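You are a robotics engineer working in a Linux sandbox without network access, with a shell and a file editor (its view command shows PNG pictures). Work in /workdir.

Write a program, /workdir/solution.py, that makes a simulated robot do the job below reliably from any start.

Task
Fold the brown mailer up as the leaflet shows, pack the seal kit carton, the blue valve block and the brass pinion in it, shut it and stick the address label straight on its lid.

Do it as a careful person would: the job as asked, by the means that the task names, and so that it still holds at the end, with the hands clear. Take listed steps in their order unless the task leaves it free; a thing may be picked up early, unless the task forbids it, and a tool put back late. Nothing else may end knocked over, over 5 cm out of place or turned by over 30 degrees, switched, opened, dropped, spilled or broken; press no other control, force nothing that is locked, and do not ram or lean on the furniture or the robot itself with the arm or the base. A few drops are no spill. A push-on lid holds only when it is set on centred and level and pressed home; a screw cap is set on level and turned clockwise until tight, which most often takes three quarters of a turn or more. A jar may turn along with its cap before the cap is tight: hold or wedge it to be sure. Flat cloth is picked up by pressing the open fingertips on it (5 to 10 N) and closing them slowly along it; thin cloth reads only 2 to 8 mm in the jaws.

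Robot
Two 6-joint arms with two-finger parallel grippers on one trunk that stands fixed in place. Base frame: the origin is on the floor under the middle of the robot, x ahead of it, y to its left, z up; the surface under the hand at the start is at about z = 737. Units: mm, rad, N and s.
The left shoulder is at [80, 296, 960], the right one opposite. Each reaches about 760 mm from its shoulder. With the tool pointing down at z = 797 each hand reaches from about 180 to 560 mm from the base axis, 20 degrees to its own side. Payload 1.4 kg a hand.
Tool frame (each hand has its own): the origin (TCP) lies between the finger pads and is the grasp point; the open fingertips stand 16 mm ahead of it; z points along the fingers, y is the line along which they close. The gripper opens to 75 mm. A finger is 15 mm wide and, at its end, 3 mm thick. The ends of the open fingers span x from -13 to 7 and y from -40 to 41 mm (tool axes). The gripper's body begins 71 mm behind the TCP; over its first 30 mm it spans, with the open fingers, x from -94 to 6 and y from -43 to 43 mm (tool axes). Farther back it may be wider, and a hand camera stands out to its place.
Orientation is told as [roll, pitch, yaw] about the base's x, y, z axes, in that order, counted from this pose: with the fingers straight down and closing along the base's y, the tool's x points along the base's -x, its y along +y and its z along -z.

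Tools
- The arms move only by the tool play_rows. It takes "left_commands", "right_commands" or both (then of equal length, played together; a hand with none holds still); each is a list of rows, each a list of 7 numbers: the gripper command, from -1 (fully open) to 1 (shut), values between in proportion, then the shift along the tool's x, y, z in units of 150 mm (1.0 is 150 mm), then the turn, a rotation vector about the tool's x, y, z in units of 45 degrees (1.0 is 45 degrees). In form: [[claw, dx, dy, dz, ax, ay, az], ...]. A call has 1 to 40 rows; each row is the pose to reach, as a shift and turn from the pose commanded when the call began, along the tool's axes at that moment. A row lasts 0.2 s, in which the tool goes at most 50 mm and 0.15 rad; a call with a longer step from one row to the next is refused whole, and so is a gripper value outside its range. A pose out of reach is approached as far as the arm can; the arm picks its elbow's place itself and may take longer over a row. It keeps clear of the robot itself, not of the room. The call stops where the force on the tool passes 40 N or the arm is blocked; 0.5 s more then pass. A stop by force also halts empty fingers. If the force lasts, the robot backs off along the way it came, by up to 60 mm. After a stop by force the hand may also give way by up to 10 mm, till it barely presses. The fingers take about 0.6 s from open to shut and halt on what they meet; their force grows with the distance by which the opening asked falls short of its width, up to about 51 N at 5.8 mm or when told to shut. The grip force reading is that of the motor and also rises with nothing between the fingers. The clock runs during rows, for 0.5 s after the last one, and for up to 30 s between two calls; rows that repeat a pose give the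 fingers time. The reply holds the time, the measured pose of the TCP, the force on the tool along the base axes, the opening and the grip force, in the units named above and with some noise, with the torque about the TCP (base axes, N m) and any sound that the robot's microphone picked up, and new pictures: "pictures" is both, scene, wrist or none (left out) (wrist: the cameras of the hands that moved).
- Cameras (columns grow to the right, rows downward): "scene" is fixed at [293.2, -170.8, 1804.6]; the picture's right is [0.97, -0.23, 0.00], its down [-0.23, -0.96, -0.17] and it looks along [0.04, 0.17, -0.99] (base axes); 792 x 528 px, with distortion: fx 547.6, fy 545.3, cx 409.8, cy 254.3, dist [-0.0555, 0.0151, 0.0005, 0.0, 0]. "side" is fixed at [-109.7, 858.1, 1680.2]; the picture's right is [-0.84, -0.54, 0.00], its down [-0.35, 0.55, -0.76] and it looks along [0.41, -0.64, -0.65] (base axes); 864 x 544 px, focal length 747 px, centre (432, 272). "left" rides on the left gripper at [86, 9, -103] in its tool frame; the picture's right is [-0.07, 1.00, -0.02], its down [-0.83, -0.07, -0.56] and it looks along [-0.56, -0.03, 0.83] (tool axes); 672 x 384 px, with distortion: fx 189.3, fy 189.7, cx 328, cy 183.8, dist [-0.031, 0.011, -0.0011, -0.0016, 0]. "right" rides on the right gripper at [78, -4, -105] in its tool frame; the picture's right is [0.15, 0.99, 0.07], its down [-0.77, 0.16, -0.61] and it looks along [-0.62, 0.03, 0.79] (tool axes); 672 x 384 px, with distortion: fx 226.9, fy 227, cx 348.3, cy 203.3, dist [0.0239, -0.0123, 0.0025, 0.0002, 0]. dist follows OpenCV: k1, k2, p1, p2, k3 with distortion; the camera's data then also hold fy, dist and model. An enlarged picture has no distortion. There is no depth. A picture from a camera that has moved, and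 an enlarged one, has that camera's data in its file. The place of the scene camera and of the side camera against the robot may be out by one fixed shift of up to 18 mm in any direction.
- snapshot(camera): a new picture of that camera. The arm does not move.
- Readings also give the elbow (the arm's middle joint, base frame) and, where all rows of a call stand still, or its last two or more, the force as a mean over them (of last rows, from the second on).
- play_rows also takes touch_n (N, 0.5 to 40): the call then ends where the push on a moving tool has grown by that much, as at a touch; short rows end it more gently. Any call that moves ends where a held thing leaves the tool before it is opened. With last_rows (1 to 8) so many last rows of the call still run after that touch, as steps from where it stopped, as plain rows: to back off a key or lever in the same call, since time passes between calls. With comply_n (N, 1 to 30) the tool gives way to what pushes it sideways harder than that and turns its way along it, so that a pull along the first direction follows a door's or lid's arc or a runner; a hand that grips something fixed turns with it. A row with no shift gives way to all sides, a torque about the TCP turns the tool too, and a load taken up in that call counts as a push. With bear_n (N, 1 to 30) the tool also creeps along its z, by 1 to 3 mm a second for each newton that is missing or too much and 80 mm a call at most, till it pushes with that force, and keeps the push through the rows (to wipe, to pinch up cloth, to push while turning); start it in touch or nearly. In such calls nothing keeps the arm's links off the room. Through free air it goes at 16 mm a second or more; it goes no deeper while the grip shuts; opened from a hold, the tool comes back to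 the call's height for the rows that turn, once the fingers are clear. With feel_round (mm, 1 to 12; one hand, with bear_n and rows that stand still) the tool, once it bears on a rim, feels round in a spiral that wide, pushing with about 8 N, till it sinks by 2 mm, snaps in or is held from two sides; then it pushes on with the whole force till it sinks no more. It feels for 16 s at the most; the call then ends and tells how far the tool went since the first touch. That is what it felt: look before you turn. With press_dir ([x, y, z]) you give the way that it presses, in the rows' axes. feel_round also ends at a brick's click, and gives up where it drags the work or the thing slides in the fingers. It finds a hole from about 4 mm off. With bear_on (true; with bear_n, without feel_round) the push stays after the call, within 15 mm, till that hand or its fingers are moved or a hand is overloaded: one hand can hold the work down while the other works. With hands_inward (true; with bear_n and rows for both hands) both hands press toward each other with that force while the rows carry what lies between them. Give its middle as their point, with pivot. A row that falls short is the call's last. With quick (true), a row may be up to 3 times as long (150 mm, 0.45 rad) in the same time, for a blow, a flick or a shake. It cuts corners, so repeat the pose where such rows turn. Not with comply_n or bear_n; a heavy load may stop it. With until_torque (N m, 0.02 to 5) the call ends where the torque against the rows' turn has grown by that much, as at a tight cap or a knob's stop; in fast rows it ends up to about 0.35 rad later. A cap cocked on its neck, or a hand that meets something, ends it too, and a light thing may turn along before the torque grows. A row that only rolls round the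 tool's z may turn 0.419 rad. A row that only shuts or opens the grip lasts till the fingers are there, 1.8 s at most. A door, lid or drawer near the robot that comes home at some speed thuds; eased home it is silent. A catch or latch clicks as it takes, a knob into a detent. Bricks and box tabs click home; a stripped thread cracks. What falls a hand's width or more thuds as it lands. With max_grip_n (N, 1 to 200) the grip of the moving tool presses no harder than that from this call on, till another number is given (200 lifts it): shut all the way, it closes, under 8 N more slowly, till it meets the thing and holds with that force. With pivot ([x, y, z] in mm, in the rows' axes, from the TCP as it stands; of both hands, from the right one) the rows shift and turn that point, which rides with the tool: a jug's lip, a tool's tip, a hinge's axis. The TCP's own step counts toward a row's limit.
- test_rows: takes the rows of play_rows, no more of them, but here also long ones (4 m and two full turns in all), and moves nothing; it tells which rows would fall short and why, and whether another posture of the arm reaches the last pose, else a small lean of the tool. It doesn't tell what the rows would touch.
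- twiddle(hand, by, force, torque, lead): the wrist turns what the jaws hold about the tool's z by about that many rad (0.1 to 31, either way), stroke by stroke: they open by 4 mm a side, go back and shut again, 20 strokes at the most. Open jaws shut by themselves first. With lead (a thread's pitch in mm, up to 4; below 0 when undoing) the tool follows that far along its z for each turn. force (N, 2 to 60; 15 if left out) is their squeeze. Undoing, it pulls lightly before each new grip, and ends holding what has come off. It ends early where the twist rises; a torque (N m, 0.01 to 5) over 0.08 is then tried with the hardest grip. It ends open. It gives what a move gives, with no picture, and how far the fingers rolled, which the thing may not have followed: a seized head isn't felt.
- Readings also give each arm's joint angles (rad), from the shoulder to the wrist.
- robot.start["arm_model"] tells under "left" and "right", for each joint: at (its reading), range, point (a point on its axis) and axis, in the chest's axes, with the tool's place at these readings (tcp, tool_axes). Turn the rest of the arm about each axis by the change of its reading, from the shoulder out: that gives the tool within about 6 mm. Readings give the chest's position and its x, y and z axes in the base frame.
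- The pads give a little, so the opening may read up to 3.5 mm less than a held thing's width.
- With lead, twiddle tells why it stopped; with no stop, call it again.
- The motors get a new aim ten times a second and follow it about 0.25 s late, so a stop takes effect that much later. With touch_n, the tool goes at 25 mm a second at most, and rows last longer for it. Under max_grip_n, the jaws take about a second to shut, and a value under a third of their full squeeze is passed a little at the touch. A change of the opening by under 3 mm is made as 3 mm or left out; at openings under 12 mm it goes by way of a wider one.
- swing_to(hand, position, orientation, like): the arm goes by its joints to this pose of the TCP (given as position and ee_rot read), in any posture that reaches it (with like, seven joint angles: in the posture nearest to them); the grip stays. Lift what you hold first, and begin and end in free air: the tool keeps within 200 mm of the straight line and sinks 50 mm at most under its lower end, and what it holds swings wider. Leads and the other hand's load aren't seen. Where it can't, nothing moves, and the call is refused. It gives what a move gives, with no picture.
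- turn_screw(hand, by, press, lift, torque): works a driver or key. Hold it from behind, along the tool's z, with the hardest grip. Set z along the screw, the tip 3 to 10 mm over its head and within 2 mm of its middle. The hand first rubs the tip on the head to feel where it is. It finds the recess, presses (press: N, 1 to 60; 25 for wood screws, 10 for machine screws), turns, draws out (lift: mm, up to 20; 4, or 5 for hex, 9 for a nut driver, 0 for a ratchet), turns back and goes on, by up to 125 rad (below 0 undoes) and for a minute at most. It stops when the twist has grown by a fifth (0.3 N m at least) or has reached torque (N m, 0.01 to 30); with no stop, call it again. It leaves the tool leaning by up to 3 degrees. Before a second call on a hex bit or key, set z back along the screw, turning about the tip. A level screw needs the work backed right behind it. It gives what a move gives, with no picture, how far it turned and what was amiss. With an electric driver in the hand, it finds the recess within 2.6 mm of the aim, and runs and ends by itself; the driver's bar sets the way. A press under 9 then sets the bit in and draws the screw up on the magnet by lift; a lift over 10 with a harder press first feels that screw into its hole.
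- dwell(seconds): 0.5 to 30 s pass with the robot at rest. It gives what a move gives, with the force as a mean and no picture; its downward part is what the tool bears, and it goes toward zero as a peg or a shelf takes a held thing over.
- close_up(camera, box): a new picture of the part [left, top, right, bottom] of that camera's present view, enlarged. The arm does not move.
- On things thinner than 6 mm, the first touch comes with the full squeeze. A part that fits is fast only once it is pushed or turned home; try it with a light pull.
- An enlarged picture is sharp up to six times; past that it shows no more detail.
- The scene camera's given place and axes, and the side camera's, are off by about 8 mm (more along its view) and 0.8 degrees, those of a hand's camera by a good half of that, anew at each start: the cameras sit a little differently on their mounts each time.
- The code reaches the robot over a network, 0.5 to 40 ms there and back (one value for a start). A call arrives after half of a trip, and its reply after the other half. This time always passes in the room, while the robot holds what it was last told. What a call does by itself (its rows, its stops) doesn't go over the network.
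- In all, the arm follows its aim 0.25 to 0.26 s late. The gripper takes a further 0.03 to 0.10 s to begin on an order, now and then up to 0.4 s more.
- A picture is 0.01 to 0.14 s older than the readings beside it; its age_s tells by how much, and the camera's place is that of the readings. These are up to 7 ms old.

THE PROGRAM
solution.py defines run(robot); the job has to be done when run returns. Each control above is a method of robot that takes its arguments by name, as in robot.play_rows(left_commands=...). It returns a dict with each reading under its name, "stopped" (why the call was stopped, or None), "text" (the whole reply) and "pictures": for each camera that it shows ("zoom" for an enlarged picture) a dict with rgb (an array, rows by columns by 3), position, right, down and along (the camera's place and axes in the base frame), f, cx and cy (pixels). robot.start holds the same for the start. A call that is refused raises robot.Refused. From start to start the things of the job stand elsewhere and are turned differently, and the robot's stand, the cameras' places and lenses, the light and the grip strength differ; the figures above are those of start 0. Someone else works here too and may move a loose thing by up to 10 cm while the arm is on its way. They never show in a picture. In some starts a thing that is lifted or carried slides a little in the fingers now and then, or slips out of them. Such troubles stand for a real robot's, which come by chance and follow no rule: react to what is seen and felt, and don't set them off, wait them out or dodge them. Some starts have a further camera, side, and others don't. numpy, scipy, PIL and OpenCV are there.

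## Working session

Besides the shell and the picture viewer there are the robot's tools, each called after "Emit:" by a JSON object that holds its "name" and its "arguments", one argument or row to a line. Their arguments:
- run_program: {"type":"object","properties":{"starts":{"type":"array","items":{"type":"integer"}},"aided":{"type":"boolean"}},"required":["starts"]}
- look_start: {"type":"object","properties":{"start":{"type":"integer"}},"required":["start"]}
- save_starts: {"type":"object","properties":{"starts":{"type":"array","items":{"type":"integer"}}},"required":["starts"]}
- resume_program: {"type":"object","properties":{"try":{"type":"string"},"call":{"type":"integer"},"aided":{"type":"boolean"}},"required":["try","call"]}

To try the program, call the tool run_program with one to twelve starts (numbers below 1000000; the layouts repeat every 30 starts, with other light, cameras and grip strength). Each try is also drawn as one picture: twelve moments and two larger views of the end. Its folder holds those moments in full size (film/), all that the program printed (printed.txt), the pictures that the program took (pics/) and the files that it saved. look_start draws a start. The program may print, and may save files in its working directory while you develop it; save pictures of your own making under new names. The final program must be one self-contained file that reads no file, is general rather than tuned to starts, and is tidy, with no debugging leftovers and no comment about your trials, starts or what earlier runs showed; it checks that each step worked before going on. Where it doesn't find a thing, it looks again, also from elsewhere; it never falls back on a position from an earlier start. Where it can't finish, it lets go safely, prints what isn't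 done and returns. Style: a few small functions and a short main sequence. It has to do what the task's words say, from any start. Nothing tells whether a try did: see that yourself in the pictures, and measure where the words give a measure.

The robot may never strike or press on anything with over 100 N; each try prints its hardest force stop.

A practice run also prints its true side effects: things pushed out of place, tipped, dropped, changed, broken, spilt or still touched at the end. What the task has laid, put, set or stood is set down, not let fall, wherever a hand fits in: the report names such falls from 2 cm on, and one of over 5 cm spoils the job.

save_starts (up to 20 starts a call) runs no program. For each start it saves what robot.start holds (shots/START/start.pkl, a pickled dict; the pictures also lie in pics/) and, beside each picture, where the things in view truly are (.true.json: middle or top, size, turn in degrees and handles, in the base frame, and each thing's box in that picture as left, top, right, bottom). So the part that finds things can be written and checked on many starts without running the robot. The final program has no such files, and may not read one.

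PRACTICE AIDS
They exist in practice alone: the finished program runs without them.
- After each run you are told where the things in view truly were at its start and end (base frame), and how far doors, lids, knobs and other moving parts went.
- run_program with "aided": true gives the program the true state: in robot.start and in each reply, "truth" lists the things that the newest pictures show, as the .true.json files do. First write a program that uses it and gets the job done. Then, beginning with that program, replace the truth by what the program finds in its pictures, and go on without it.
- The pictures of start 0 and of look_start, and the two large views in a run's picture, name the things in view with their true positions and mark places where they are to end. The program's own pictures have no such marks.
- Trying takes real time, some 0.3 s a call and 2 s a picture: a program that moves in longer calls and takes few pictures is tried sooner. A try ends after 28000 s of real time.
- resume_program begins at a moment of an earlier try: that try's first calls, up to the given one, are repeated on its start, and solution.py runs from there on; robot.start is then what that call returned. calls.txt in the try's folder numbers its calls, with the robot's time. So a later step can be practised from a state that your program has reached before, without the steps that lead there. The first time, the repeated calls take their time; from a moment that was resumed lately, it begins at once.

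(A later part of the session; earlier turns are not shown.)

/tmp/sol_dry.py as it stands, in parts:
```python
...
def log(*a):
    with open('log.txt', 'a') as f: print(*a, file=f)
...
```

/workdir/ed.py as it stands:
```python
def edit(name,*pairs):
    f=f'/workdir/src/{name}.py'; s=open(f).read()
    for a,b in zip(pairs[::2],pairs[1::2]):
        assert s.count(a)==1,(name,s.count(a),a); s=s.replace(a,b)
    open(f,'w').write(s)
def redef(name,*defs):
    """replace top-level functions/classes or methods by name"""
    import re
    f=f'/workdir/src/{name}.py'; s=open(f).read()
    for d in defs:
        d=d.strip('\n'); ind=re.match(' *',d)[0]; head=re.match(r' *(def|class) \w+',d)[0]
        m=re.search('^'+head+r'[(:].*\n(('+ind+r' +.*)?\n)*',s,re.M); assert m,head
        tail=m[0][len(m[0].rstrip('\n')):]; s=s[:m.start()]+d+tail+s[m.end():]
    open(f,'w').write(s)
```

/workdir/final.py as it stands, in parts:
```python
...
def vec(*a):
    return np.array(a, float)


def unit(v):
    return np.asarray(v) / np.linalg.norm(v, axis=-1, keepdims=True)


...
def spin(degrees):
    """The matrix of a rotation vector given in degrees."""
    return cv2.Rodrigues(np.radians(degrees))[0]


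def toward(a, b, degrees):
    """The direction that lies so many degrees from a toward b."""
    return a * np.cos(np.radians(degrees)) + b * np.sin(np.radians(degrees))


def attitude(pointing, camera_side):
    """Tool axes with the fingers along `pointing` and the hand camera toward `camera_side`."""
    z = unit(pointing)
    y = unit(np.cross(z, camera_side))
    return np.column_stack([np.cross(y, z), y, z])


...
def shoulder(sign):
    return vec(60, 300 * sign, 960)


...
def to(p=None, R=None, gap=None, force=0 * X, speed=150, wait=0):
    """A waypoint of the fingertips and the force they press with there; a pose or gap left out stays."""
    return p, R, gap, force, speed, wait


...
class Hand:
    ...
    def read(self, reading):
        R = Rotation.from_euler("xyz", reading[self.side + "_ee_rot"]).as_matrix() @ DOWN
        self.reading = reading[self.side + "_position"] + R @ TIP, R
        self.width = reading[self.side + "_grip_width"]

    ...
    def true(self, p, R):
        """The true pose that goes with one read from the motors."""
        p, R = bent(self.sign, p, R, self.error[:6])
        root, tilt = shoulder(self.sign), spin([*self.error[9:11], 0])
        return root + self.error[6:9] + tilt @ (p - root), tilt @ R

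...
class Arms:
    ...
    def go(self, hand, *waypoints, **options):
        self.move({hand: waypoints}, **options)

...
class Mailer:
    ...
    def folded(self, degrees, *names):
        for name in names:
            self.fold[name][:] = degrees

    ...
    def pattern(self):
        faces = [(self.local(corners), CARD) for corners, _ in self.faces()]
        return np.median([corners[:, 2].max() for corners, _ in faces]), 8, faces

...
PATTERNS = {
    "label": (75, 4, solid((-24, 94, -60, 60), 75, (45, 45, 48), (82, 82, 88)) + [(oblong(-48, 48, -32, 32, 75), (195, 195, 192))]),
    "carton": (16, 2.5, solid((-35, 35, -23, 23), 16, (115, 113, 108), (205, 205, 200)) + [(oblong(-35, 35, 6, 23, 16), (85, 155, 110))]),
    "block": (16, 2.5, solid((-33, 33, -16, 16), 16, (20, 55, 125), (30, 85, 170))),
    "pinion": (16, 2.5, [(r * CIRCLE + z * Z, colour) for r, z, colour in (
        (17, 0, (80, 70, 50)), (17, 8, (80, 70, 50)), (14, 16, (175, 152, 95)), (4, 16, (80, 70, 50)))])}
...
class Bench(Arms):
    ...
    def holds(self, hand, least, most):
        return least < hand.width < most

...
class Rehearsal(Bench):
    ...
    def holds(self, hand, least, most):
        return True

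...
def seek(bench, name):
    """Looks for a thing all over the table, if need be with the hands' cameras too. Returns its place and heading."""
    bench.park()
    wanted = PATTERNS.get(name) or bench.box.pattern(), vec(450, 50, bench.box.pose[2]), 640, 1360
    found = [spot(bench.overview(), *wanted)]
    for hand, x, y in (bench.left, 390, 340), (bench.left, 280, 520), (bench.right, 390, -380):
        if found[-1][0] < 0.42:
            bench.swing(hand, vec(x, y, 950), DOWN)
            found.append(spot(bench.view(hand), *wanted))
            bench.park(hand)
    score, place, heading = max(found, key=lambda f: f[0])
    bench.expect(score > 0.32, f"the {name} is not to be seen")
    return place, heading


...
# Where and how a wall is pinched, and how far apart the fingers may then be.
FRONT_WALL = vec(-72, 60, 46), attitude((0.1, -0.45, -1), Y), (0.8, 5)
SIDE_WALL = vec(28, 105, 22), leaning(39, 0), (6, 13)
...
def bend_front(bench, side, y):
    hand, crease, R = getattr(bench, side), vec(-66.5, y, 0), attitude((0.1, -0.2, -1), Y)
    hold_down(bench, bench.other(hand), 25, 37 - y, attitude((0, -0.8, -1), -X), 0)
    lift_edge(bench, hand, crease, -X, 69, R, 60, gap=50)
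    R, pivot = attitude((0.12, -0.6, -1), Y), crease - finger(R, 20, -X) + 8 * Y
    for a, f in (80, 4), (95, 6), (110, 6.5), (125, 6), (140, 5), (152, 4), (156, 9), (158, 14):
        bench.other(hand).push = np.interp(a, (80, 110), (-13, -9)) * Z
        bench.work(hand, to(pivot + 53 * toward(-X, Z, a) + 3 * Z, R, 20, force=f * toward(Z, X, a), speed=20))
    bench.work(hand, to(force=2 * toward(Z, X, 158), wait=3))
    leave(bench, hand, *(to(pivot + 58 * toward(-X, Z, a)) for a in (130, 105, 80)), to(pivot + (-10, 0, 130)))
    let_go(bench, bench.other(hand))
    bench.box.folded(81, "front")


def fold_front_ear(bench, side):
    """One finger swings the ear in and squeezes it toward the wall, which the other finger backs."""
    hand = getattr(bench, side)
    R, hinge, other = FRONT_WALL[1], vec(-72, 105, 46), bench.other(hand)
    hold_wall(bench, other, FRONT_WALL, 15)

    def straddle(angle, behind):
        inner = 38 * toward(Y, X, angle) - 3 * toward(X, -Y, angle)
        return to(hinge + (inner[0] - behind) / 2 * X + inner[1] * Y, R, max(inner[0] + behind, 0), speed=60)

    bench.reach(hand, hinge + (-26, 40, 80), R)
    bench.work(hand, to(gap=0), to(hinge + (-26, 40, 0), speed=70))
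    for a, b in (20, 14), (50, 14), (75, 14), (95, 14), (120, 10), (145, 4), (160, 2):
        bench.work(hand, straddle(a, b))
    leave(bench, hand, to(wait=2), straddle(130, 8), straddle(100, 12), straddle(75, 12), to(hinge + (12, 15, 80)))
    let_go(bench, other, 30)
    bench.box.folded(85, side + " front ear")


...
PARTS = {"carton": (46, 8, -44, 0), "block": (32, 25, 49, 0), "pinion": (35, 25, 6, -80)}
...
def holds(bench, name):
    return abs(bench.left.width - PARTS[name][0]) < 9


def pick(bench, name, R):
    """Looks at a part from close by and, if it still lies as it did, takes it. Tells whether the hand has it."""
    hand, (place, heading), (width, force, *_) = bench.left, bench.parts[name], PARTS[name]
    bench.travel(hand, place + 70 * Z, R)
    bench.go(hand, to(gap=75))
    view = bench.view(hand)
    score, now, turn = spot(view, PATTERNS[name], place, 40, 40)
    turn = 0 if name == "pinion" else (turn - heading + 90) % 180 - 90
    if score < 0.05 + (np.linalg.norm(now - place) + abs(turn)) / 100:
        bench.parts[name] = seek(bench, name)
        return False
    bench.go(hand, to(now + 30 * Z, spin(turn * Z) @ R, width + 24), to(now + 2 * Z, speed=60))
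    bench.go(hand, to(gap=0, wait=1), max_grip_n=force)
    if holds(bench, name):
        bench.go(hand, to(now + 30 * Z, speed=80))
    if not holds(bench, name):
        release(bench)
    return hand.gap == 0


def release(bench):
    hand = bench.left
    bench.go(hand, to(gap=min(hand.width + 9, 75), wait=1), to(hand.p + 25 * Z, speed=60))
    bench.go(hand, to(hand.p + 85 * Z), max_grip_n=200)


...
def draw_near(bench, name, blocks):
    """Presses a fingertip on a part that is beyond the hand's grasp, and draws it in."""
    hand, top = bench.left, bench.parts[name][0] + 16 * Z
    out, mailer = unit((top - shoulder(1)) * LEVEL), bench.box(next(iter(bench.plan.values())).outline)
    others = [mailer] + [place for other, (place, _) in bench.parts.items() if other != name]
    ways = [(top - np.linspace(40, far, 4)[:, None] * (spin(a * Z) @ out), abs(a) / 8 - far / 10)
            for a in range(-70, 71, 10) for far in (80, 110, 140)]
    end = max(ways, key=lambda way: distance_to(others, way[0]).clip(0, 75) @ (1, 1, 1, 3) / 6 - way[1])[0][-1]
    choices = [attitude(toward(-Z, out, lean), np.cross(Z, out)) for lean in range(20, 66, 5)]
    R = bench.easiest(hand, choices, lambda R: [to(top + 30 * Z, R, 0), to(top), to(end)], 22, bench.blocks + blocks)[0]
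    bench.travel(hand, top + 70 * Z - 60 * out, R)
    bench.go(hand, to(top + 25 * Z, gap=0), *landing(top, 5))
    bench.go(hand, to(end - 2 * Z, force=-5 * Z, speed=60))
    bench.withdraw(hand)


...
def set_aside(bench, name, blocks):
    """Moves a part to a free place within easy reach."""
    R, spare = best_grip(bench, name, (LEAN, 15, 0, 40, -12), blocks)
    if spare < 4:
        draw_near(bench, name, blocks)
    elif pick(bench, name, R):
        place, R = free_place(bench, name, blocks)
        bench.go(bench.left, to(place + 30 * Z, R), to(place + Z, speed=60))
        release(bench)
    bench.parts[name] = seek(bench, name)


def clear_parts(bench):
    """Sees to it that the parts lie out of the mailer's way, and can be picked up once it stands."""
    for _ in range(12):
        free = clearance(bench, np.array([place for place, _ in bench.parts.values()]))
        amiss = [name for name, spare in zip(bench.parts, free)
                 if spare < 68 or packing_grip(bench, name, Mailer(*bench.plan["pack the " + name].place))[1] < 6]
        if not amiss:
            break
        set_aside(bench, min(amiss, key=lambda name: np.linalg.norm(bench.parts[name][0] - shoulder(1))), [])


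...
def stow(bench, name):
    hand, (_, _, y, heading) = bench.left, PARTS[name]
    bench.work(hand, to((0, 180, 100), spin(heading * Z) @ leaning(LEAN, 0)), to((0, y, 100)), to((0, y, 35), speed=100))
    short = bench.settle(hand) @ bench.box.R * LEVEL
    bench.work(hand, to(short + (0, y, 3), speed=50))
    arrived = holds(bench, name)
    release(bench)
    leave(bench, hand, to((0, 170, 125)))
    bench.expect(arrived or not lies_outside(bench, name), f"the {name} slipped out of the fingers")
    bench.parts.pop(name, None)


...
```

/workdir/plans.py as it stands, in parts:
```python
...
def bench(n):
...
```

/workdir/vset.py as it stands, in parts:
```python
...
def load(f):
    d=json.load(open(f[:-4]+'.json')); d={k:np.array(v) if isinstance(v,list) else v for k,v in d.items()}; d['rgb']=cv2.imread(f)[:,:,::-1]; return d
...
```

```bash
cd /workdir && python3 - <<'E'
import json,glob,numpy as np
rows=[]
for d in sorted(glob.glob('shots/*'),key=lambda s:int(s.split('/')[1])):
    T={}
    for f in glob.glob(d+'/pics/*.true.json'):
        for t in json.load(open(f))['things']: T[t['name']]=t
    n=int(d.split('/')[1])
    P=[np.round(T[k]['centre'][:2]).astype(int).tolist() if k in T else None for k in ('brown mailer','seal kit carton','blue valve block','brass pinion','address label')]
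    rows.append((n%30,n,P))
for r in sorted(rows): print(*r)
E
ls runs | grep -E "start(21|51|81)$"; ./mk
```

```text
0 0 [[382, 15], [328, 345], [481, 296], [250, 260], [371, -345]]
0 30 [[382, 15], [328, 345], [481, 296], [250, 260], [371, -345]]
0 120 [[382, 16], [328, 345], [480, 296], [250, 260], [371, -345]]
1 1 [[401, -76], [638, 225], [576, 176], [431, 216], [404, -449]]
1 31 [[401, -76], [638, 225], [576, 176], [431, 216], [404, -449]]
1 121 [[401, -76], [638, 225], [576, 176], [431, 216], [404, -449]]
2 2 [[339, 9], [327, 343], [507, 269], [207, 251], [367, -453]]
2 32 [[339, 9], [327, 343], [507, 269], [207, 251], [367, -453]]
2 122 [[339, 9], [327, 343], [507, 270], [207, 251], [368, -452]]
3 3 [[394, -4], [384, 300], [489, 300], [561, 246], [455, -440]]
3 33 [[394, -4], [384, 300], [489, 300], [561, 246], [455, -440]]
3 123 [[394, -3], [384, 301], [489, 300], [561, 246], [455, -440]]
4 4 [[427, -113], [512, 262], [604, 243], [399, 267], [542, -454]]
4 34 [[427, -113], [512, 262], [604, 243], [399, 267], [542, -454]]
4 124 [[427, -113], [512, 262], [604, 243], [399, 267], [542, -454]]
5 5 [[429, -20], [594, 392], [403, 329], [459, 436], [471, -389]]
5 35 [[429, -20], [594, 392], [403, 329], [458, 436], [471, -389]]
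5 125 [[429, -20], [594, 392], [403, 329], [459, 436], [471, -389]]
6 6 [[317, 80], [449, 458], [573, 240], [368, 377], [247, -403]]
6 36 [[317, 80], [450, 458], [573, 240], [368, 377], [246, -403]]
6 126 [[317, 80], [449, 458], [573, 240], [368, 377], [247, -403]]
7 7 [[370, -35], [682, 190], [361, 331], [291, 307], [365, -475]]
7 37 [[370, -35], [682, 190], [361, 331], [291, 307], [365, -475]]
7 127 [[370, -35], [682, 190], [361, 331], [291, 307], [365, -475]]
8 8 [[347, 216], [601, 447], [457, 568], [258, 573], [633, -50]]
8 38 [[347, 216], [601, 447], [457, 568], [258, 573], [633, -50]]
8 128 [[347, 216], [601, 447], [457, 568], [258, 573], [633, -50]]
9 9 [[391, 168], [582, 532], [465, 682], [289, 579], [687, -192]]
9 39 [[391, 168], [582, 532], [465, 682], [289, 579], [687, -192]]
9 129 [[391, 168], [582, 532], [464, 683], [289, 579], [687, -192]]
10 10 [[453, -72], [427, 340], [569, 304], [317, 202], [619, -384]]
10 130 [[453, -72], [427, 340], [569, 304], [317, 202], [619, -384]]
11 11 [[410, 33], [727, 216], [365, 267], [548, 351], [557, -424]]
11 131 [[410, 33], [727, 216], [365, 266], [548, 351], [557, -424]]
12 12 [[384, 35], [296, 448], [552, 380], [458, 562], [471, -331]]
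12 42 [[384, 35], [296, 448], [552, 380], [458, 562], [471, -331]]
12 132 [[384, 35], [296, 448], [552, 381], [458, 562], [471, -331]]
13 13 [[393, 132], [435, 606], [522, 374], [489, 482], [695, -192]]
13 43 [[393, 132], [435, 606], [522, 374], [489, 482], [695, -192]]
13 133 [[393, 132], [435, 606], [522, 374], [489, 482], [695, -192]]
14 14 [[363, 14], [321, 329], [248, 364], [452, 252], [494, -359]]
14 44 [[363, 14], [321, 329], [248, 364], [452, 252], [494, -359]]
14 134 [[363, 14], [321, 329], [248, 364], [452, 252], [494, -359]]
15 15 [[370, 93], [642, 348], [472, 306], [411, 444], [349, -419]]
15 45 [[370, 93], [642, 348], [472, 306], [410, 445], [349, -419]]
15 135 [[370, 93], [642, 348], [472, 306], [411, 444], [349, -419]]
16 16 [[252, 132], [213, 532], [458, 412], [454, 484], [348, -360]]
16 46 [[252, 132], [213, 532], [458, 412], [454, 484], [348, -360]]
16 136 [[252, 132], [213, 532], [458, 412], [454, 484], [348, -360]]
17 17 [[334, -25], [594, 393], [390, 244], [470, 312], [443, -427]]
17 47 [[334, -25], [594, 393], [390, 244], [470, 312], [443, -427]]
17 137 [[334, -25], [594, 393], [390, 244], [470, 312], [443, -427]]
18 18 [[471, -160], [484, 259], [345, 196], [588, 262], [443, -501]]
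18 48 [[471, -160], [484, 259], [345, 196], [588, 262], [443, -501]]
18 138 [[471, -160], [484, 259], [345, 196], [588, 262], [443, -501]]
19 19 [[264, -83], [299, 236], [414, 262], [572, 254], [385, -507]]
19 49 [[264, -83], [299, 236], [414, 262], [572, 254], [385, -507]]
19 79 [[264, -83], [299, 236], [414, 262], [572, 254], [385, -507]]
19 139 [[264, -83], [299, 236], [414, 262], [572, 254], [385, -507]]
20 20 [[414, -131], [449, 311], [613, 108], [464, 188], [426, -537]]
20 50 [[414, -131], [449, 311], [613, 108], [464, 188], [426, -537]]
21 21 [[265, 191], [384, 546], [125, 603], [259, 638], [359, -210]]
21 51 [[265, 191], [384, 546], [125, 603], [259, 638], [359, -210]]
21 81 [[265, 191], [384, 546], [125, 603], [259, 638], [359, -210]]
22 22 [[347, -32], [377, 300], [545, 286], [531, 369], [533, -412]]
22 52 [[347, -32], [377, 300], [545, 286], [531, 369], [533, -412]]
23 23 [[398, 85], [375, 445], [726, 424], [438, 317], [338, -362]]
23 53 [[398, 85], [375, 445], [726, 424], [438, 317], [338, -362]]
24 24 [[428, 63], [248, 508], [430, 522], [283, 397], [339, -269]]
24 54 [[428, 63], [248, 508], [430, 522], [283, 397], [339, -269]]
25 25 [[455, 52], [393, 482], [523, 348], [237, 346], [424, -456]]
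25 55 [[455, 52], [393, 482], [523, 347], [238, 346], [424, -456]]
26 26 [[433, -78], [518, 272], [701, 46], [405, 202], [463, -495]]
26 56 [[433, -78], [518, 272], [701, 46], [405, 202], [463, -495]]
27 27 [[357, -125], [558, 311], [375, 172], [493, 224], [273, -517]]
27 57 [[357, -125], [558, 311], [375, 172], [493, 224], [273, -517]]
28 28 [[322, -18], [498, 336], [346, 431], [396, 256], [338, -347]]
28 58 [[322, -18], [498, 336], [346, 431], [396, 256], [338, -347]]
29 29 [[333, -107], [384, 313], [525, 216], [414, 174], [477, -460]]
29 59 [[333, -107], [384, 313], [525, 216], [414, 174], [477, -460]]
073_start81
074_start81
075_start81
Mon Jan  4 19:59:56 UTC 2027
```

```bash
cd /workdir && python3 - <<'E'
import glob,re
last={}
for d in sorted(glob.glob('runs/0[789]*')):
    r,n=re.findall(r'(\d+)_start(\d+)',d)[0]; last.setdefault(int(n)%30,[]).append(r)
print({k:v[-2:] for k,v in sorted(last.items())})
E
cat t3.py; echo ----; cat t4.py; echo ----; cat vset.py; echo ---; cat plans.py; grep -h "^plan" runs/07*_start81/log.txt
```

```text
{0: ['078', '086'], 1: ['075', '087'], 2: ['075', '087'], 3: ['073', '087'], 4: ['073', '087'], 5: ['073', '087'], 6: ['085', '087'], 7: ['087', '089'], 8: ['086', '087'], 9: ['075', '087'], 10: ['075', '087'], 11: ['074'], 12: ['074'], 13: ['074'], 14: ['075'], 15: ['075', '078'], 16: ['074', '075'], 17: ['075'], 18: ['070', '086'], 19: ['086'], 20: ['086', '089'], 21: ['075', '089'], 22: ['086'], 23: ['086'], 24: ['070', '073'], 25: ['086', '087'], 26: ['086', '087'], 27: ['085', '086'], 28: ['086'], 29: ['086']}
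exec(open('vset.py').read())
import warnings; warnings.simplefilter('ignore')
S=pickle.load(open('shifts.pkl','rb')); out={}
k=int(sys.argv[1])
for j,(n,f,T) in enumerate(cases()):
    if j%2!=k or n not in S: continue
    v=View(load(f),S[n]); z=T['brown mailer']['centre'][2]-1.5
    for name in sys.argv[2:] or PATTERNS:
        t=T.get(NAMES[name]); pattern=PATTERNS.get(name) or Mailer(0,0,z,0).pattern(); step=pattern[1]
        if not t: continue
        found=[matches(v, pattern, place, 6 * step, 6 * step, heading + np.arange(-8, 9, 2), step / 2.5)[0] for _, place, heading in matches(v, pattern, vec(450,50,z),640,1360, range(0,360,12), step)]
        d=np.array([np.linalg.norm(f_[1][:2]-t['centre'][:2]) for f_ in found]); s=np.array([f_[0] for f_ in found])
        out[n,name]=[(s*(d<25)).max()],[(s*(d>25)).max()],found[(s*(d>25)).argmax()][1],'runs' in f,t['centre'],d.argmin()
pickle.dump(out,open(f'/tmp/o{k}.pkl','wb'))
----
import pickle,numpy as np
np.set_printoptions(precision=2,suppress=True,linewidth=200)
o={**pickle.load(open('/tmp/o0.pkl','rb')),**pickle.load(open('/tmp/o1.pkl','rb'))}
for name in sorted({k[1] for k in o}):
  for m in 0,:
    r=[(v[0][m],v[1][m],k[0],v[3]) for k,v in o.items() if k[1]==name]; a=np.array(r)
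    print(name,m,'true(parked)',np.sort(a[a[:,3]>0,0])[:5],'true pct',np.percentile(a[:,0],[15,25,50]),'false',np.sort(a[:,1])[::-1][[0,1,2,3,5,10,40]],[int(x[2]) for x in r if x[3] and x[0]<x[1]+.1])
print([(k,int(v[5])) for k,v in o.items() if v[3] and v[5]>0])
----
import json,sys,glob,pickle,os
exec(open('/workdir/solution.py').read())
def load(f):
    d=json.load(open(f[:-4]+'.json')); d={k:np.array(v) if isinstance(v,list) else v for k,v in d.items()}; d['rgb']=cv2.imread(f)[:,:,::-1]; return d
def cases():
    seen=set()
    for d in sorted(glob.glob('/workdir/runs/0[789]*')+glob.glob('/workdir/runs/1*'))[::-1]:
        n=int(d.split('start')[1]); fs=sorted(glob.glob(d+'/pics/00[1-9]_scene.png'))
        if n in seen or not fs or not os.path.exists(d+'/ck_survey.pkl'): continue
        T=pickle.loads(zlib.decompress(open(d+'/ck_survey.pkl','rb').read()))['truth']
        if not T: continue
        seen.add(n); yield n,fs[0],T
    for d in glob.glob('/workdir/shots/*'):
        n=int(d.split('/')[-1])
        if n not in seen: yield n,d+'/pics/000_scene.png',{t['name']:t for t in json.load(open(d+'/pics/000_scene.true.json'))['things']}
---
"""plans.py [layouts]: offline plan for each layout"""
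exec(open('off.py').read())
import types
def state(*a,**k): pass
shot=keep=log=state
exec(open('src/main.py').read())
def planned(A):
    out, last = [], None
    for n in A.plan.values():
        at = '(%.0f,%.0f,%.0f)' % tuple(n.place[[0, 1, 3]]); out += [at] * (at != last) + [n.note]; last = at
    A.text=' '.join(out)
def bench(n):
    r=types.SimpleNamespace(start=pickle.load(open(f'shots/{n}/start.pkl','rb'))); B=Bench(r); T=truth(n); m,l=T['brown mailer'],T['address label']
    B.box=Mailer(*m['centre'][:2],m['centre'][2]-1.5,m['yaw']+90); label=B.label; label.pose[:]=*l['centre'],l['yaw']+90
    top=pickle.load(open('/workdir/tops.pkl','rb'))[n%30]; full=np.zeros(top.shape,np.uint8)
    cv2.fillConvexPoly(full,cv2.convexHull(cv2.findNonZero(top.astype(np.uint8))),1)
    top=top|(full>0)&((TABLE[...,0]<590)|(abs(TABLE[...,1])>380)); B.free_top=5*(ndimage.distance_transform_edt(top)-ndimage.distance_transform_edt(~top))
    B.blocks=B.blocks+[(label.pose[:3] + 23 * toward(X, Y, label.pose[3]) - 75 * Z, label.pose[3], (71, 60, 75))]
    label.camera_side=1
    return B
def one(n):
    B=bench(n); make_plan(B); b=B.box
    ahead=next(d for d in range(0,400,5) if B.inland(b(vec((336+d,-70,0),(336+d,70,0)))).min()<0 or d>390); near=next(x for x in range(60,400,5) if B.inland(vec((x,b.pose[1],0)))>0)
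    return f'{n} {b.pose[[0,1,3]].round()} +{ahead} e{near} '+B.text
if __name__=='__main__':
    from multiprocessing import Pool
    for s in Pool(2).imap(one,list(map(int,sys.argv[1:])) or range(30)): print(s.replace('.','').replace('  ',' '),flush=True)
plan (320,80,-20) -1b (320,60,-20) -7d (430,-100,-25) -7 (310,100,-5) -6 (300,100,-5) -4 (290,120,-10) 6 (290,120,-5) 2c (410,140,15) 8 (450,40,5) 15 15 14 8 13
plan (320,80,-20) -1b (320,60,-20) -7d (300,120,5) -6 (300,120,0) -5 (290,120,15) 2 (290,120,-5) 3 2c (410,140,15) 8 (450,40,5) 15 15 14 8 (450,40,20) 4
plan (320,80,-20) -1b (330,100,-25) -3d (300,140,5) -6 (300,120,0) -5 (290,120,-10) 6 6 (290,120,-5) 2c (410,140,15) 8 (450,40,5) 11 11 11 8 13 25
```

```bash
cd /workdir && python3 - <<'E'
import glob,re,numpy as np
for tag in ('n1','n-1'):
  for stage in ('first','second'):
    E=[]
    for f in glob.glob('runs/08[67]*/log.txt'):
        cal=0
        for l in open(f):
            cal+=l.startswith('  cal')
            m=re.match(r'  (carton|block|pinion) (\S+) '+tag+r' \[(.*?)\] \S+ err \[(.*?)\]',l)
            if m and (cal==1)==(stage=='first'):
                e=np.array(m[4].split(),float)
                if np.linalg.norm(e)<20: E.append(np.r_[e,float(m[2])])
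    E=np.array(E); print(tag,stage,len(E),E.mean(0).round(2),E.std(0).round(2),np.sort(np.linalg.norm(E[:,:2],axis=1))[-4:].round(1),np.sort(E[:,2])[:6])
E
./sm 075 | grep -A4 start81; sed -i 's/vec(450,50,z),640,1360/vec(430,80,z),800,1420/' t3.py; (python3 t3.py 0 & python3 t3.py 1; wait); python3 t4.py
```

```text
n1 first 192 [ 0.2  -1.95  0.72] [5.37 5.8  0.09] [19.3 19.5 19.9 19.9] [0.51 0.52 0.53 0.54 0.54 0.54]
n1 second 6 [ 1.12 -3.92  0.7 ] [2.99 1.89 0.09] [4.4 5.5 6.4 7.6] [0.59 0.62 0.63 0.77 0.78 0.81]
n-1 first 55 [-1.05 -4.27  0.63] [3.49 4.07 0.13] [11.2 11.4 11.4 16.8] [0.29 0.35 0.37 0.41 0.42 0.44]
n-1 second 71 [-1.34  1.96  0.61] [3.54 3.11 0.13] [10.4 11.1 11.1 11.5] [0.16 0.29 0.3  0.32 0.36 0.38]
# runs/075_start81: == rollR call 320, drags 4, lifts 14, presses 10
NOTE 7 7 right hand : row 7 (row 7: the arm would meet the robot's body; short by 12.0 mm and 0.035 rad)
NOTE 16 16 right hand : row 16 (row 16: the arm would meet the robot's body; short by 4.0 mm and 0.017 rad)
NOTE 7 9 left hand : row 7 (row 7: the arm would meet the robot's body; short by 3.0 mm and 0.0 rad)
NOTE 2 2 left hand : row 2 (row 2: the arm would meet the robot's body; short by 10.0 mm and 0.0 rad)
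block 0 true(parked) [0.63 0.67 0.69 0.7  0.71] true pct [0.62 0.7  0.76] false [0.5  0.38 0.34 0.32 0.32 0.29 0.23] []
carton 0 true(parked) [0.46 0.51 0.58 0.59 0.6 ] true pct [0.47 0.59 0.66] false [0.33 0.31 0.31 0.31 0.3  0.25 0.13] []
label 0 true(parked) [0.42 0.6  0.6  0.62 0.63] true pct [0.6  0.66 0.72] false [0.69 0.54 0.52 0.52 0.5  0.45 0.34] [4]
pinion 0 true(parked) [0.4  0.52 0.52 0.53 0.55] true pct [0.41 0.57 0.66] false [0.36 0.36 0.34 0.33 0.29 0.26 0.18] []
[((97, 'label'), 1), ((15, 'label'), 6)]
```

```bash
cd /workdir && python3 - <<'E'
import glob,re,numpy as np,pickle
o={**pickle.load(open('/tmp/o0.pkl','rb')),**pickle.load(open('/tmp/o1.pkl','rb'))}
for k,v in o.items():
    if v[1][0]>(.44 if k[1]=='label' else .32): print(k,round(v[0][0],2),round(v[1][0],2),v[2][:2].round(),np.round(v[4][:2]),v[3])
for f in glob.glob('runs/08[67]*/log.txt'):
    for l in open(f):
        m=re.match(r'  (carton|block|pinion) (\S+) n1 \[(.*?)\] \S+ err \[(.*?)\]',l)
        if m and np.linalg.norm(np.array(m[4].split(),float))>13: print(f[5:17],l.strip())
E
```

```text
(19, 'label') 0.75 0.5 [  48. -449.] [ 385. -507.] True
(19, 'carton') 0.75 0.33 [  66. -566.] [299. 236.] True
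(62, 'pinion') 0.68 0.33 [ 800. -173.] [207. 251.] True
(63, 'block') 0.87 0.32 [ 540. -512.] [489. 300.] True
(30, 'label') 0.72 0.45 [  76. -324.] [ 371. -345.] False
(49, 'label') 0.56 0.46 [  76. -348.] [ 385. -507.] False
(122, 'label') 0.65 0.54 [  62. -347.] [ 368. -452.] False
(44, 'label') 0.78 0.52 [ 60. 415.] [ 494. -359.] False
(127, 'label') 0.0 0.52 [724. 416.] [ 365. -475.] False
(37, 'label') 0.0 0.46 [676. 288.] [ 365. -475.] False
(27, 'pinion') 0.72 0.36 [ 834. -384.] [493. 224.] True
(7, 'pinion') 0.73 0.36 [ 825. -224.] [291. 307.] True
(4, 'label') 0.42 0.49 [  34. -412.] [ 542. -454.] True
(33, 'pinion') 0.74 0.34 [ 280. -230.] [561. 246.] False
(36, 'label') 0.0 0.51 [ 248. -428.] [ 246. -403.] False
(59, 'label') 0.0 0.69 [ 504. -475.] [ 477. -460.] False
(59, 'block') 0.0 0.5 [556. 218.] [525. 216.] False
(52, 'block') 0.75 0.34 [ 635. -481.] [545. 286.] False
(121, 'label') 0.75 0.44 [209. 619.] [ 404. -449.] False
(123, 'label') 0.56 0.46 [  18. -625.] [ 455. -440.] False
(123, 'block') 0.84 0.38 [ 542. -508.] [489. 300.] False
087_start86/ carton 0.71 n1 [534. 284.] -142 err [17.5 15.5] -2
087_start86/ block 0.70 n1 [716.  60.] 23 err [17.  16.9] -4
087_start86/ pinion 0.70 n1 [420. 214.] 30 err [17.6 14.8] -52
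086_start27/ carton 0.75 n1 [560. 294.] 156 err [  6.  -15.3] 2
086_start27/ block 0.75 n1 [380. 160.] 104 err [ 10.6 -12.9] -0
086_start27/ pinion 0.80 n1 [497. 209.] 52 err [  8.5 -14. ] 28
087_start92/ carton 0.62 n1 [346. 366.] 135 err [21.5 20.9] 0
087_start92/ block 0.83 n1 [536. 293.] 17 err [30.  18.9] 0
087_start92/ pinion 0.63 n1 [227. 270.] 29 err [21.3 18.6] -75
086_start19/ carton 0.67 n1 [297. 226.] 70 err [ -0.8 -16.6] -0
086_start19/ block 0.74 n1 [414. 252.] 171 err [  0.3 -15.6] -5
086_start19/ pinion 0.83 n1 [570. 243.] 33 err [ -0.5 -14.1] -53
087_start98/ carton 0.75 n1 [594. 440.] 85 err [-19.9   1.4] -1
087_start98/ block 0.73 n1 [453. 564.] 67 err [-17.2   4. ] -3
087_start98/ pinion 0.62 n1 [257. 566.] 51 err [-14.2   0.6] -4
087_start99/ carton 0.69 n1 [584. 524.] 61 err [17.1 -6.8] -1
087_start99/ block 0.78 n1 [469. 678.] 20 err [18.8 -3.7] -3
087_start99/ pinion 0.70 n1 [292. 572.] 31 err [17.7 -6.5] 35
086_start25/ carton 0.59 n1 [396. 500.] 173 err [ 0.7 18.4] -1
086_start25/ block 0.78 n1 [526. 365.] 23 err [ 1.  17.1] -2
086_start25/ pinion 0.72 n1 [237. 365.] 43 err [-1.5 18.6] 71
086_start29/ carton 0.67 n1 [354. 312.] -162 err [-34.4  -7.1] -1
086_start29/ block 0.83 n1 [496. 214.] 71 err [-34.   -8.4] 1
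086_start29/ pinion 0.61 n1 [383. 174.] 17 err [-35.8  -5.8] -20
086_start18/ carton 0.65 n1 [472. 274.] 52 err [-6.  12.3] 3
086_start18/ block 0.77 n1 [334. 210.] 165 err [-6.  13.3] 2
087_start91/ carton 0.54 n1 [607. 204.] 155 err [-26. -20.] -1
087_start91/ block 0.77 n1 [546. 157.] 168 err [-24.  -18.7] -2
087_start91/ pinion 0.80 n1 [402. 200.] -1 err [-23.9 -17.7] -15
086_start20/ carton 0.54 n1 [456. 303.] 3 err [ 9.3 -9.1] -3
086_start20/ block 0.77 n1 [618.  94.] 14 err [  8.4 -14.6] 0
086_start20/ pinion 0.67 n1 [468. 177.] 39 err [  7.2 -12.1] 89
086_start23/ pinion 0.82 n1 [420. 314.] 30 err [-12.8  -3.3] -1
086_start0/l block 0.67 n1 [496. 306.] 168 err [ 8.6 11.5] 2
087_start94/ carton 0.66 n1 [530. 260.] 61 err [17.5  1.9] 0
087_start94/ block 0.75 n1 [624. 239.] 41 err [19.4  2.1] -2
087_start94/ pinion 0.61 n1 [418. 262.] 27 err [18.4 -3.3] 42
087_start96/ carton 0.54 n1 [448. 472.] 52 err [-7.4 20.3] 1
087_start96/ block 0.81 n1 [578. 256.] 172 err [ 0.8 22.3] 0
087_start96/ pinion 0.80 n1 [368. 389.] 0 err [-4.8 17.1] -89
086_start28/ carton 0.50 n1 [482. 326.] 20 err [-13.6 -17.9] -2
086_start28/ block 0.77 n1 [328. 419.] 131 err [-13.8 -17.4] -1
086_start28/ pinion 0.66 n1 [379. 243.] 47 err [-15.1 -19.1] 73
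086_start26/ pinion 0.67 n1 [390. 192.] 41 err [-11.4  -8.7] -41
087_start100 carton 0.76 n1 [427. 368.] -157 err [ 5.9 27.5] 0
087_start100 block 0.72 n1 [574. 333.] 12 err [11.1 29.2] 2
087_start100 pinion 0.62 n1 [316. 228.] 31 err [ 5.1 24.4] 59
087_start25/ carton 0.58 n1 [396. 502.] 173 err [ 0.  19.9] -1
087_start25/ block 0.78 n1 [526. 365.] 23 err [ 1.2 17.6] -2
087_start25/ pinion 0.72 n1 [237. 365.] 43 err [-2.3 19.2] 71
```

```bash
cd /workdir && head -24 runs/086_start29/log.txt | cut -c1-220; head -14 runs/087_start91/log.txt | cut -c1-220; grep -n "def survey" -A12 runs/087_start91/solution.py
```

```text
== survey call 0
  mailer 0.84 n1 [ 304. -112.] -10 err [-28.6  -4.6] 0
  cal 4039 13 [ 339.5 -101.2  747.7   -9.6] [6.5 5.8 5.2 0.4] [ 34.9   2.4 -17.7   0.2  -0.4   0.2] [-0.8  0.3  0.1 -2.   2.4  0.8] [ 0.4 -0.  -0.2 -2.9  1.4 -1.4]
  label 0.71 n1 [ 485. -451.] -37 err [-0.5  2.5] 2
  label 1.00 n0 [ 484. -452.] -39 err [-1.3  0.9] 0
  carton 0.68 n1 [392. 316.] -162 err [ 4.1 -3.6] -1
  block 0.84 n1 [532. 220.] 69 err [ 2.  -2.9] -1
  pinion 0.63 n1 [421. 180.] 21 err [ 2.2 -0.8] -16
[survey done] 25 l=(-448,580,208 e 5,-5,5 w75 F0.1,0.3,2.0 N2) r=(-262,-504,212 e 0,15,0 w75 F0.2,-0.0,1.0 N5) box=333,-107,744,-10,0
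== setup call 38
  carton 0.67 n1 [354. 312.] -162 err [-34.4  -7.1] -1
  block 0.83 n1 [496. 214.] 71 err [-34.   -8.4] 1
  pinion 0.61 n1 [383. 174.] 17 err [-35.8  -5.8] -20
plan (400,0,-5) 11b (390,0,0) 17a 17 16 14 17 13a 13 11 11 11 6 11 32
[setup done] 25 
== layout call 41
  carton 0.56 n-1 [388. 311.] -161 err [ 0.6 -8.1] -0
[grip] 101 l=(-21,415,2 e -0,-1,0 w43 F-0.6,-0.1,1.1 N2) r=(-262,-490,213 e 0,1,-0 w75 F-0.1,0.2,-0.2 N1) carton=-21,421,10,-151,0
aside carton [420.  400.  747.7] 126.0
[down] 104 l=(-5,507,4 e -0,1,-3 w43 F1.6,0.4,-3.3 N0) carton=-6,511,10,-154,0
  carton 0.68 n1 [423. 398.] -163 err [ 3.6 -5.3] 1
  pinion 0.51 n-1 [416. 172.] 17 err [-3.3 -8.8] -20
[grip] 120 l=(29,282,2 e -0,-1,-0 w26 F-0.0,0.0,-0.0 N1) pinion=33,291,8,-136,0
aside pinion [490.  460.  747.7] 86.0
== survey call 0
  mailer 0.87 n1 [368. -92.] 13 err [-32.6 -16.4] -1
  cal 4284 13 [392.9 -74.4 740.7  13.4] [-8.1  1.6  5.2 -0.6] [23.4  9.1 -8.9  0.2 -0.1  0.6] [-2.   0.   0.3 -1.1  3.7  0.3] [-0.4  0.5  0.8  3.1  1.4  0. ]
  label 0.78 n1 [ 395. -445.] 4 err [2.9 2.2] 1
  label 1.00 n0 [ 394. -447.] 3 err [2.  0.9] 0
  carton 0.55 n1 [630. 223.] 160 err [-3.5 -1. ] 4
  block 0.77 n1 [569. 176.] 171 err [-1.5 -0.2] 1
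  pinion 0.80 n1 [426. 216.] 43 err [-0.4 -0.7] 29
[survey done] 24 l=(-251,692,218 e 11,-3,1 w75 F0.3,0.1,0.8 N1) r=(-473,-349,218 e -17,-12,1 w75 F0.4,0.2,-0.1 N1) box=401,-76,737,14,0
== setup call 38
  carton 0.54 n1 [607. 204.] 155 err [-26. -20.] -1
  block 0.77 n1 [546. 157.] 168 err [-24.  -18.7] -2
  pinion 0.80 n1 [402. 200.] -1 err [-23.9 -17.7] -15
plan (380,-20,10) 15a 14b 14 14 12 15 13b (430,0,0) 20 13 13 13 10 (450,0,15) 6 32
860:def survey(bench):
861-    place, heading = seek(bench, "mailer")
862-    bench.box = Mailer(*place, heading)
863-    calibrate(bench, Mailer(380, 0, 820, 0))
864-    find_label(bench)
865-    for _ in range(2):
866-        if label_grip(bench, (-1, 1))[1] < 5:
867-            nudge_feeder(bench)
868-    bench.label.camera_side = label_grip(bench, (-1, 1))[0][1]
869-    bench.parts = {name: seek(bench, name) for name in PARTS}
870-    map_table(bench)
871-
872-
```

```bash
cd /workdir && python3 - <<'E'
exec(open('/workdir/ed.py').read())
edit('find','''    wanted = PATTERNS.get(name) or bench.box.pattern(), vec(450, 50, bench.box.pose[2]), 640, 1360
''','''    depth = 760 if name in PARTS else 650
    wanted = PATTERNS.get(name) or bench.box.pattern(), vec(780 - depth / 2, 80, bench.box.pose[2]), depth, 1420
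''')
edit('pack','''    return abs(bench.left.width - PARTS[name][0]) < 9''','''    return bench.holds(bench.left, PARTS[name][0] - 9, PARTS[name][0] + 9)''',
'''        bench.parts[name] = seek(bench, name)
        return False
    bench.go(hand, to(now + 30 * Z, spin(turn * Z) @ R, width + 24), to(now + 2 * Z, speed=60))''','''        return False
    place = (place + now) / 2
    bench.go(hand, to(place + 30 * Z, spin(turn * Z) @ R, width + 28), to(place + Z, speed=60))''',
'to(now + 30 * Z, speed=80)','to(place + 30 * Z, speed=80)',
'''        bench.go(bench.left, to(place + 30 * Z, R), to(place + Z, speed=60))
        release(bench)
    bench.parts[name] = seek(bench, name)
''','''        bench.go(bench.left, to(place + 30 * Z, R), to(place, speed=60))
        release(bench)
''',
'''        set_aside(bench, min(amiss, key=lambda name: np.linalg.norm(bench.parts[name][0] - shoulder(1))), [])
''','''        name = min(amiss, key=lambda name: np.linalg.norm(bench.parts[name][0] - shoulder(1)))
        set_aside(bench, name, [])
        bench.parts[name] = seek(bench, name)
''',
'''            release(bench)
            bench.parts[name] = seek(bench, name)
    raise''','''            release(bench)
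        bench.parts[name] = seek(bench, name)
    raise''',
'''    choices = [attitude(toward(-Z, out, lean)''','''    top += 8 * unit(top - end)
    choices = [attitude(toward(-Z, out, lean)''',
'to(short + (0, y, 3), speed=50)','to(short + (0, y, 2), speed=50)')
edit('fold','vec(-72, 60, 46), attitude((0.1, -0.45, -1), Y)','vec(-67, 60, 46), attitude((0, -0.45, -1), Y)','vec(-72, 105, 46)','vec(-67, 105, 46)','folded(81, "front")','folded(85, "front")')
E
grep -h "^\[grip\]" runs/08[67]*/log.txt | grep -o " w[0-9]* " | sort | uniq -c | tr '\n' ' '; ./mk; python3 plans.py 0 8 9 13 16 19 21 24 27 28
```

```text
     21  w0        1  w17        4  w23        2  w25        2  w26        1  w27        1  w28        4  w29       16  w30       11  w31       21  w32        7  w33        9  w34        5  w35        2  w36        5  w41        1  w42        4  w43        5  w44       10  w45        3  w46        7  w47        3  w48       18  w75  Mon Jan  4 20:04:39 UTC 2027
0 [382 15 -6] +30 e170 (380,40,-10) 15b 15a 16 16 16 15 13b (450,40,10) 10 35 35 34 5 (450,20,15) 8 35
8 [347 216  4] +95 e190 (390,180,10) 18a 18a 17 16 (340,180,-10) 4 5 2b (440,20,0) 12 23 23 23 10 (450,20,15) 8 16
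9 [391 168  6] +70 e205 (390,80,-5) 10b 15a 16 16 9 15 10a (440,20,0) 25 41 43 41 10 (450,20,15) 8 34
13 [393 132 -2] +75 e240 (390,60,-5) 10b 15a 15 15 14 14 14a (440,20,0) 28 41 42 41 9 (450,20,15) 8 33
16 [252 132 17] +85 e80 (340,220,20) 7a (340,40,35) 9c (320,120,-5) 7 6 7 7 7c (440,40,5) 11 40 40 39 9 (450,20,15) 8 34
19 [264 -83 -6] +5 e115 (380,180,10) 10a 10a 10 10 (310,140,-5) 10 10 7c (440,20,0) 21 41 43 41 10 (450,20,15) 8 34
21 [265 191 -21] +55 e80 (340,80,-25) 0b 0d (300,120,0) -2 -2 (290,140,-15) 9 8 (330,120,-25) 1c (420,140,15) 9 (450,40,5) 30 35 35 6 (450,20,15) 8 21
24 [428 63 75] +350 e165 (350,80,-20) 5b 5d (330,80,-5) 11 7 12 12 12c (420,80,15) 11 (450,20,5) 32 39 40 9 (450,20,15) 8 36
27 [ 357 -125 -18] +40 e200 (390,20,-5) 10b 15a 15 15 15 13 10a (420,0,0) 30 37 41 40 10 (430,0,15) 7 27
28 [322 -18 -36] +50 e135 (370,60,-15) 12b 12d 12 12 13 13 13b (450,40,5) 10 39 39 38 8 (450,20,15) 8 34
```

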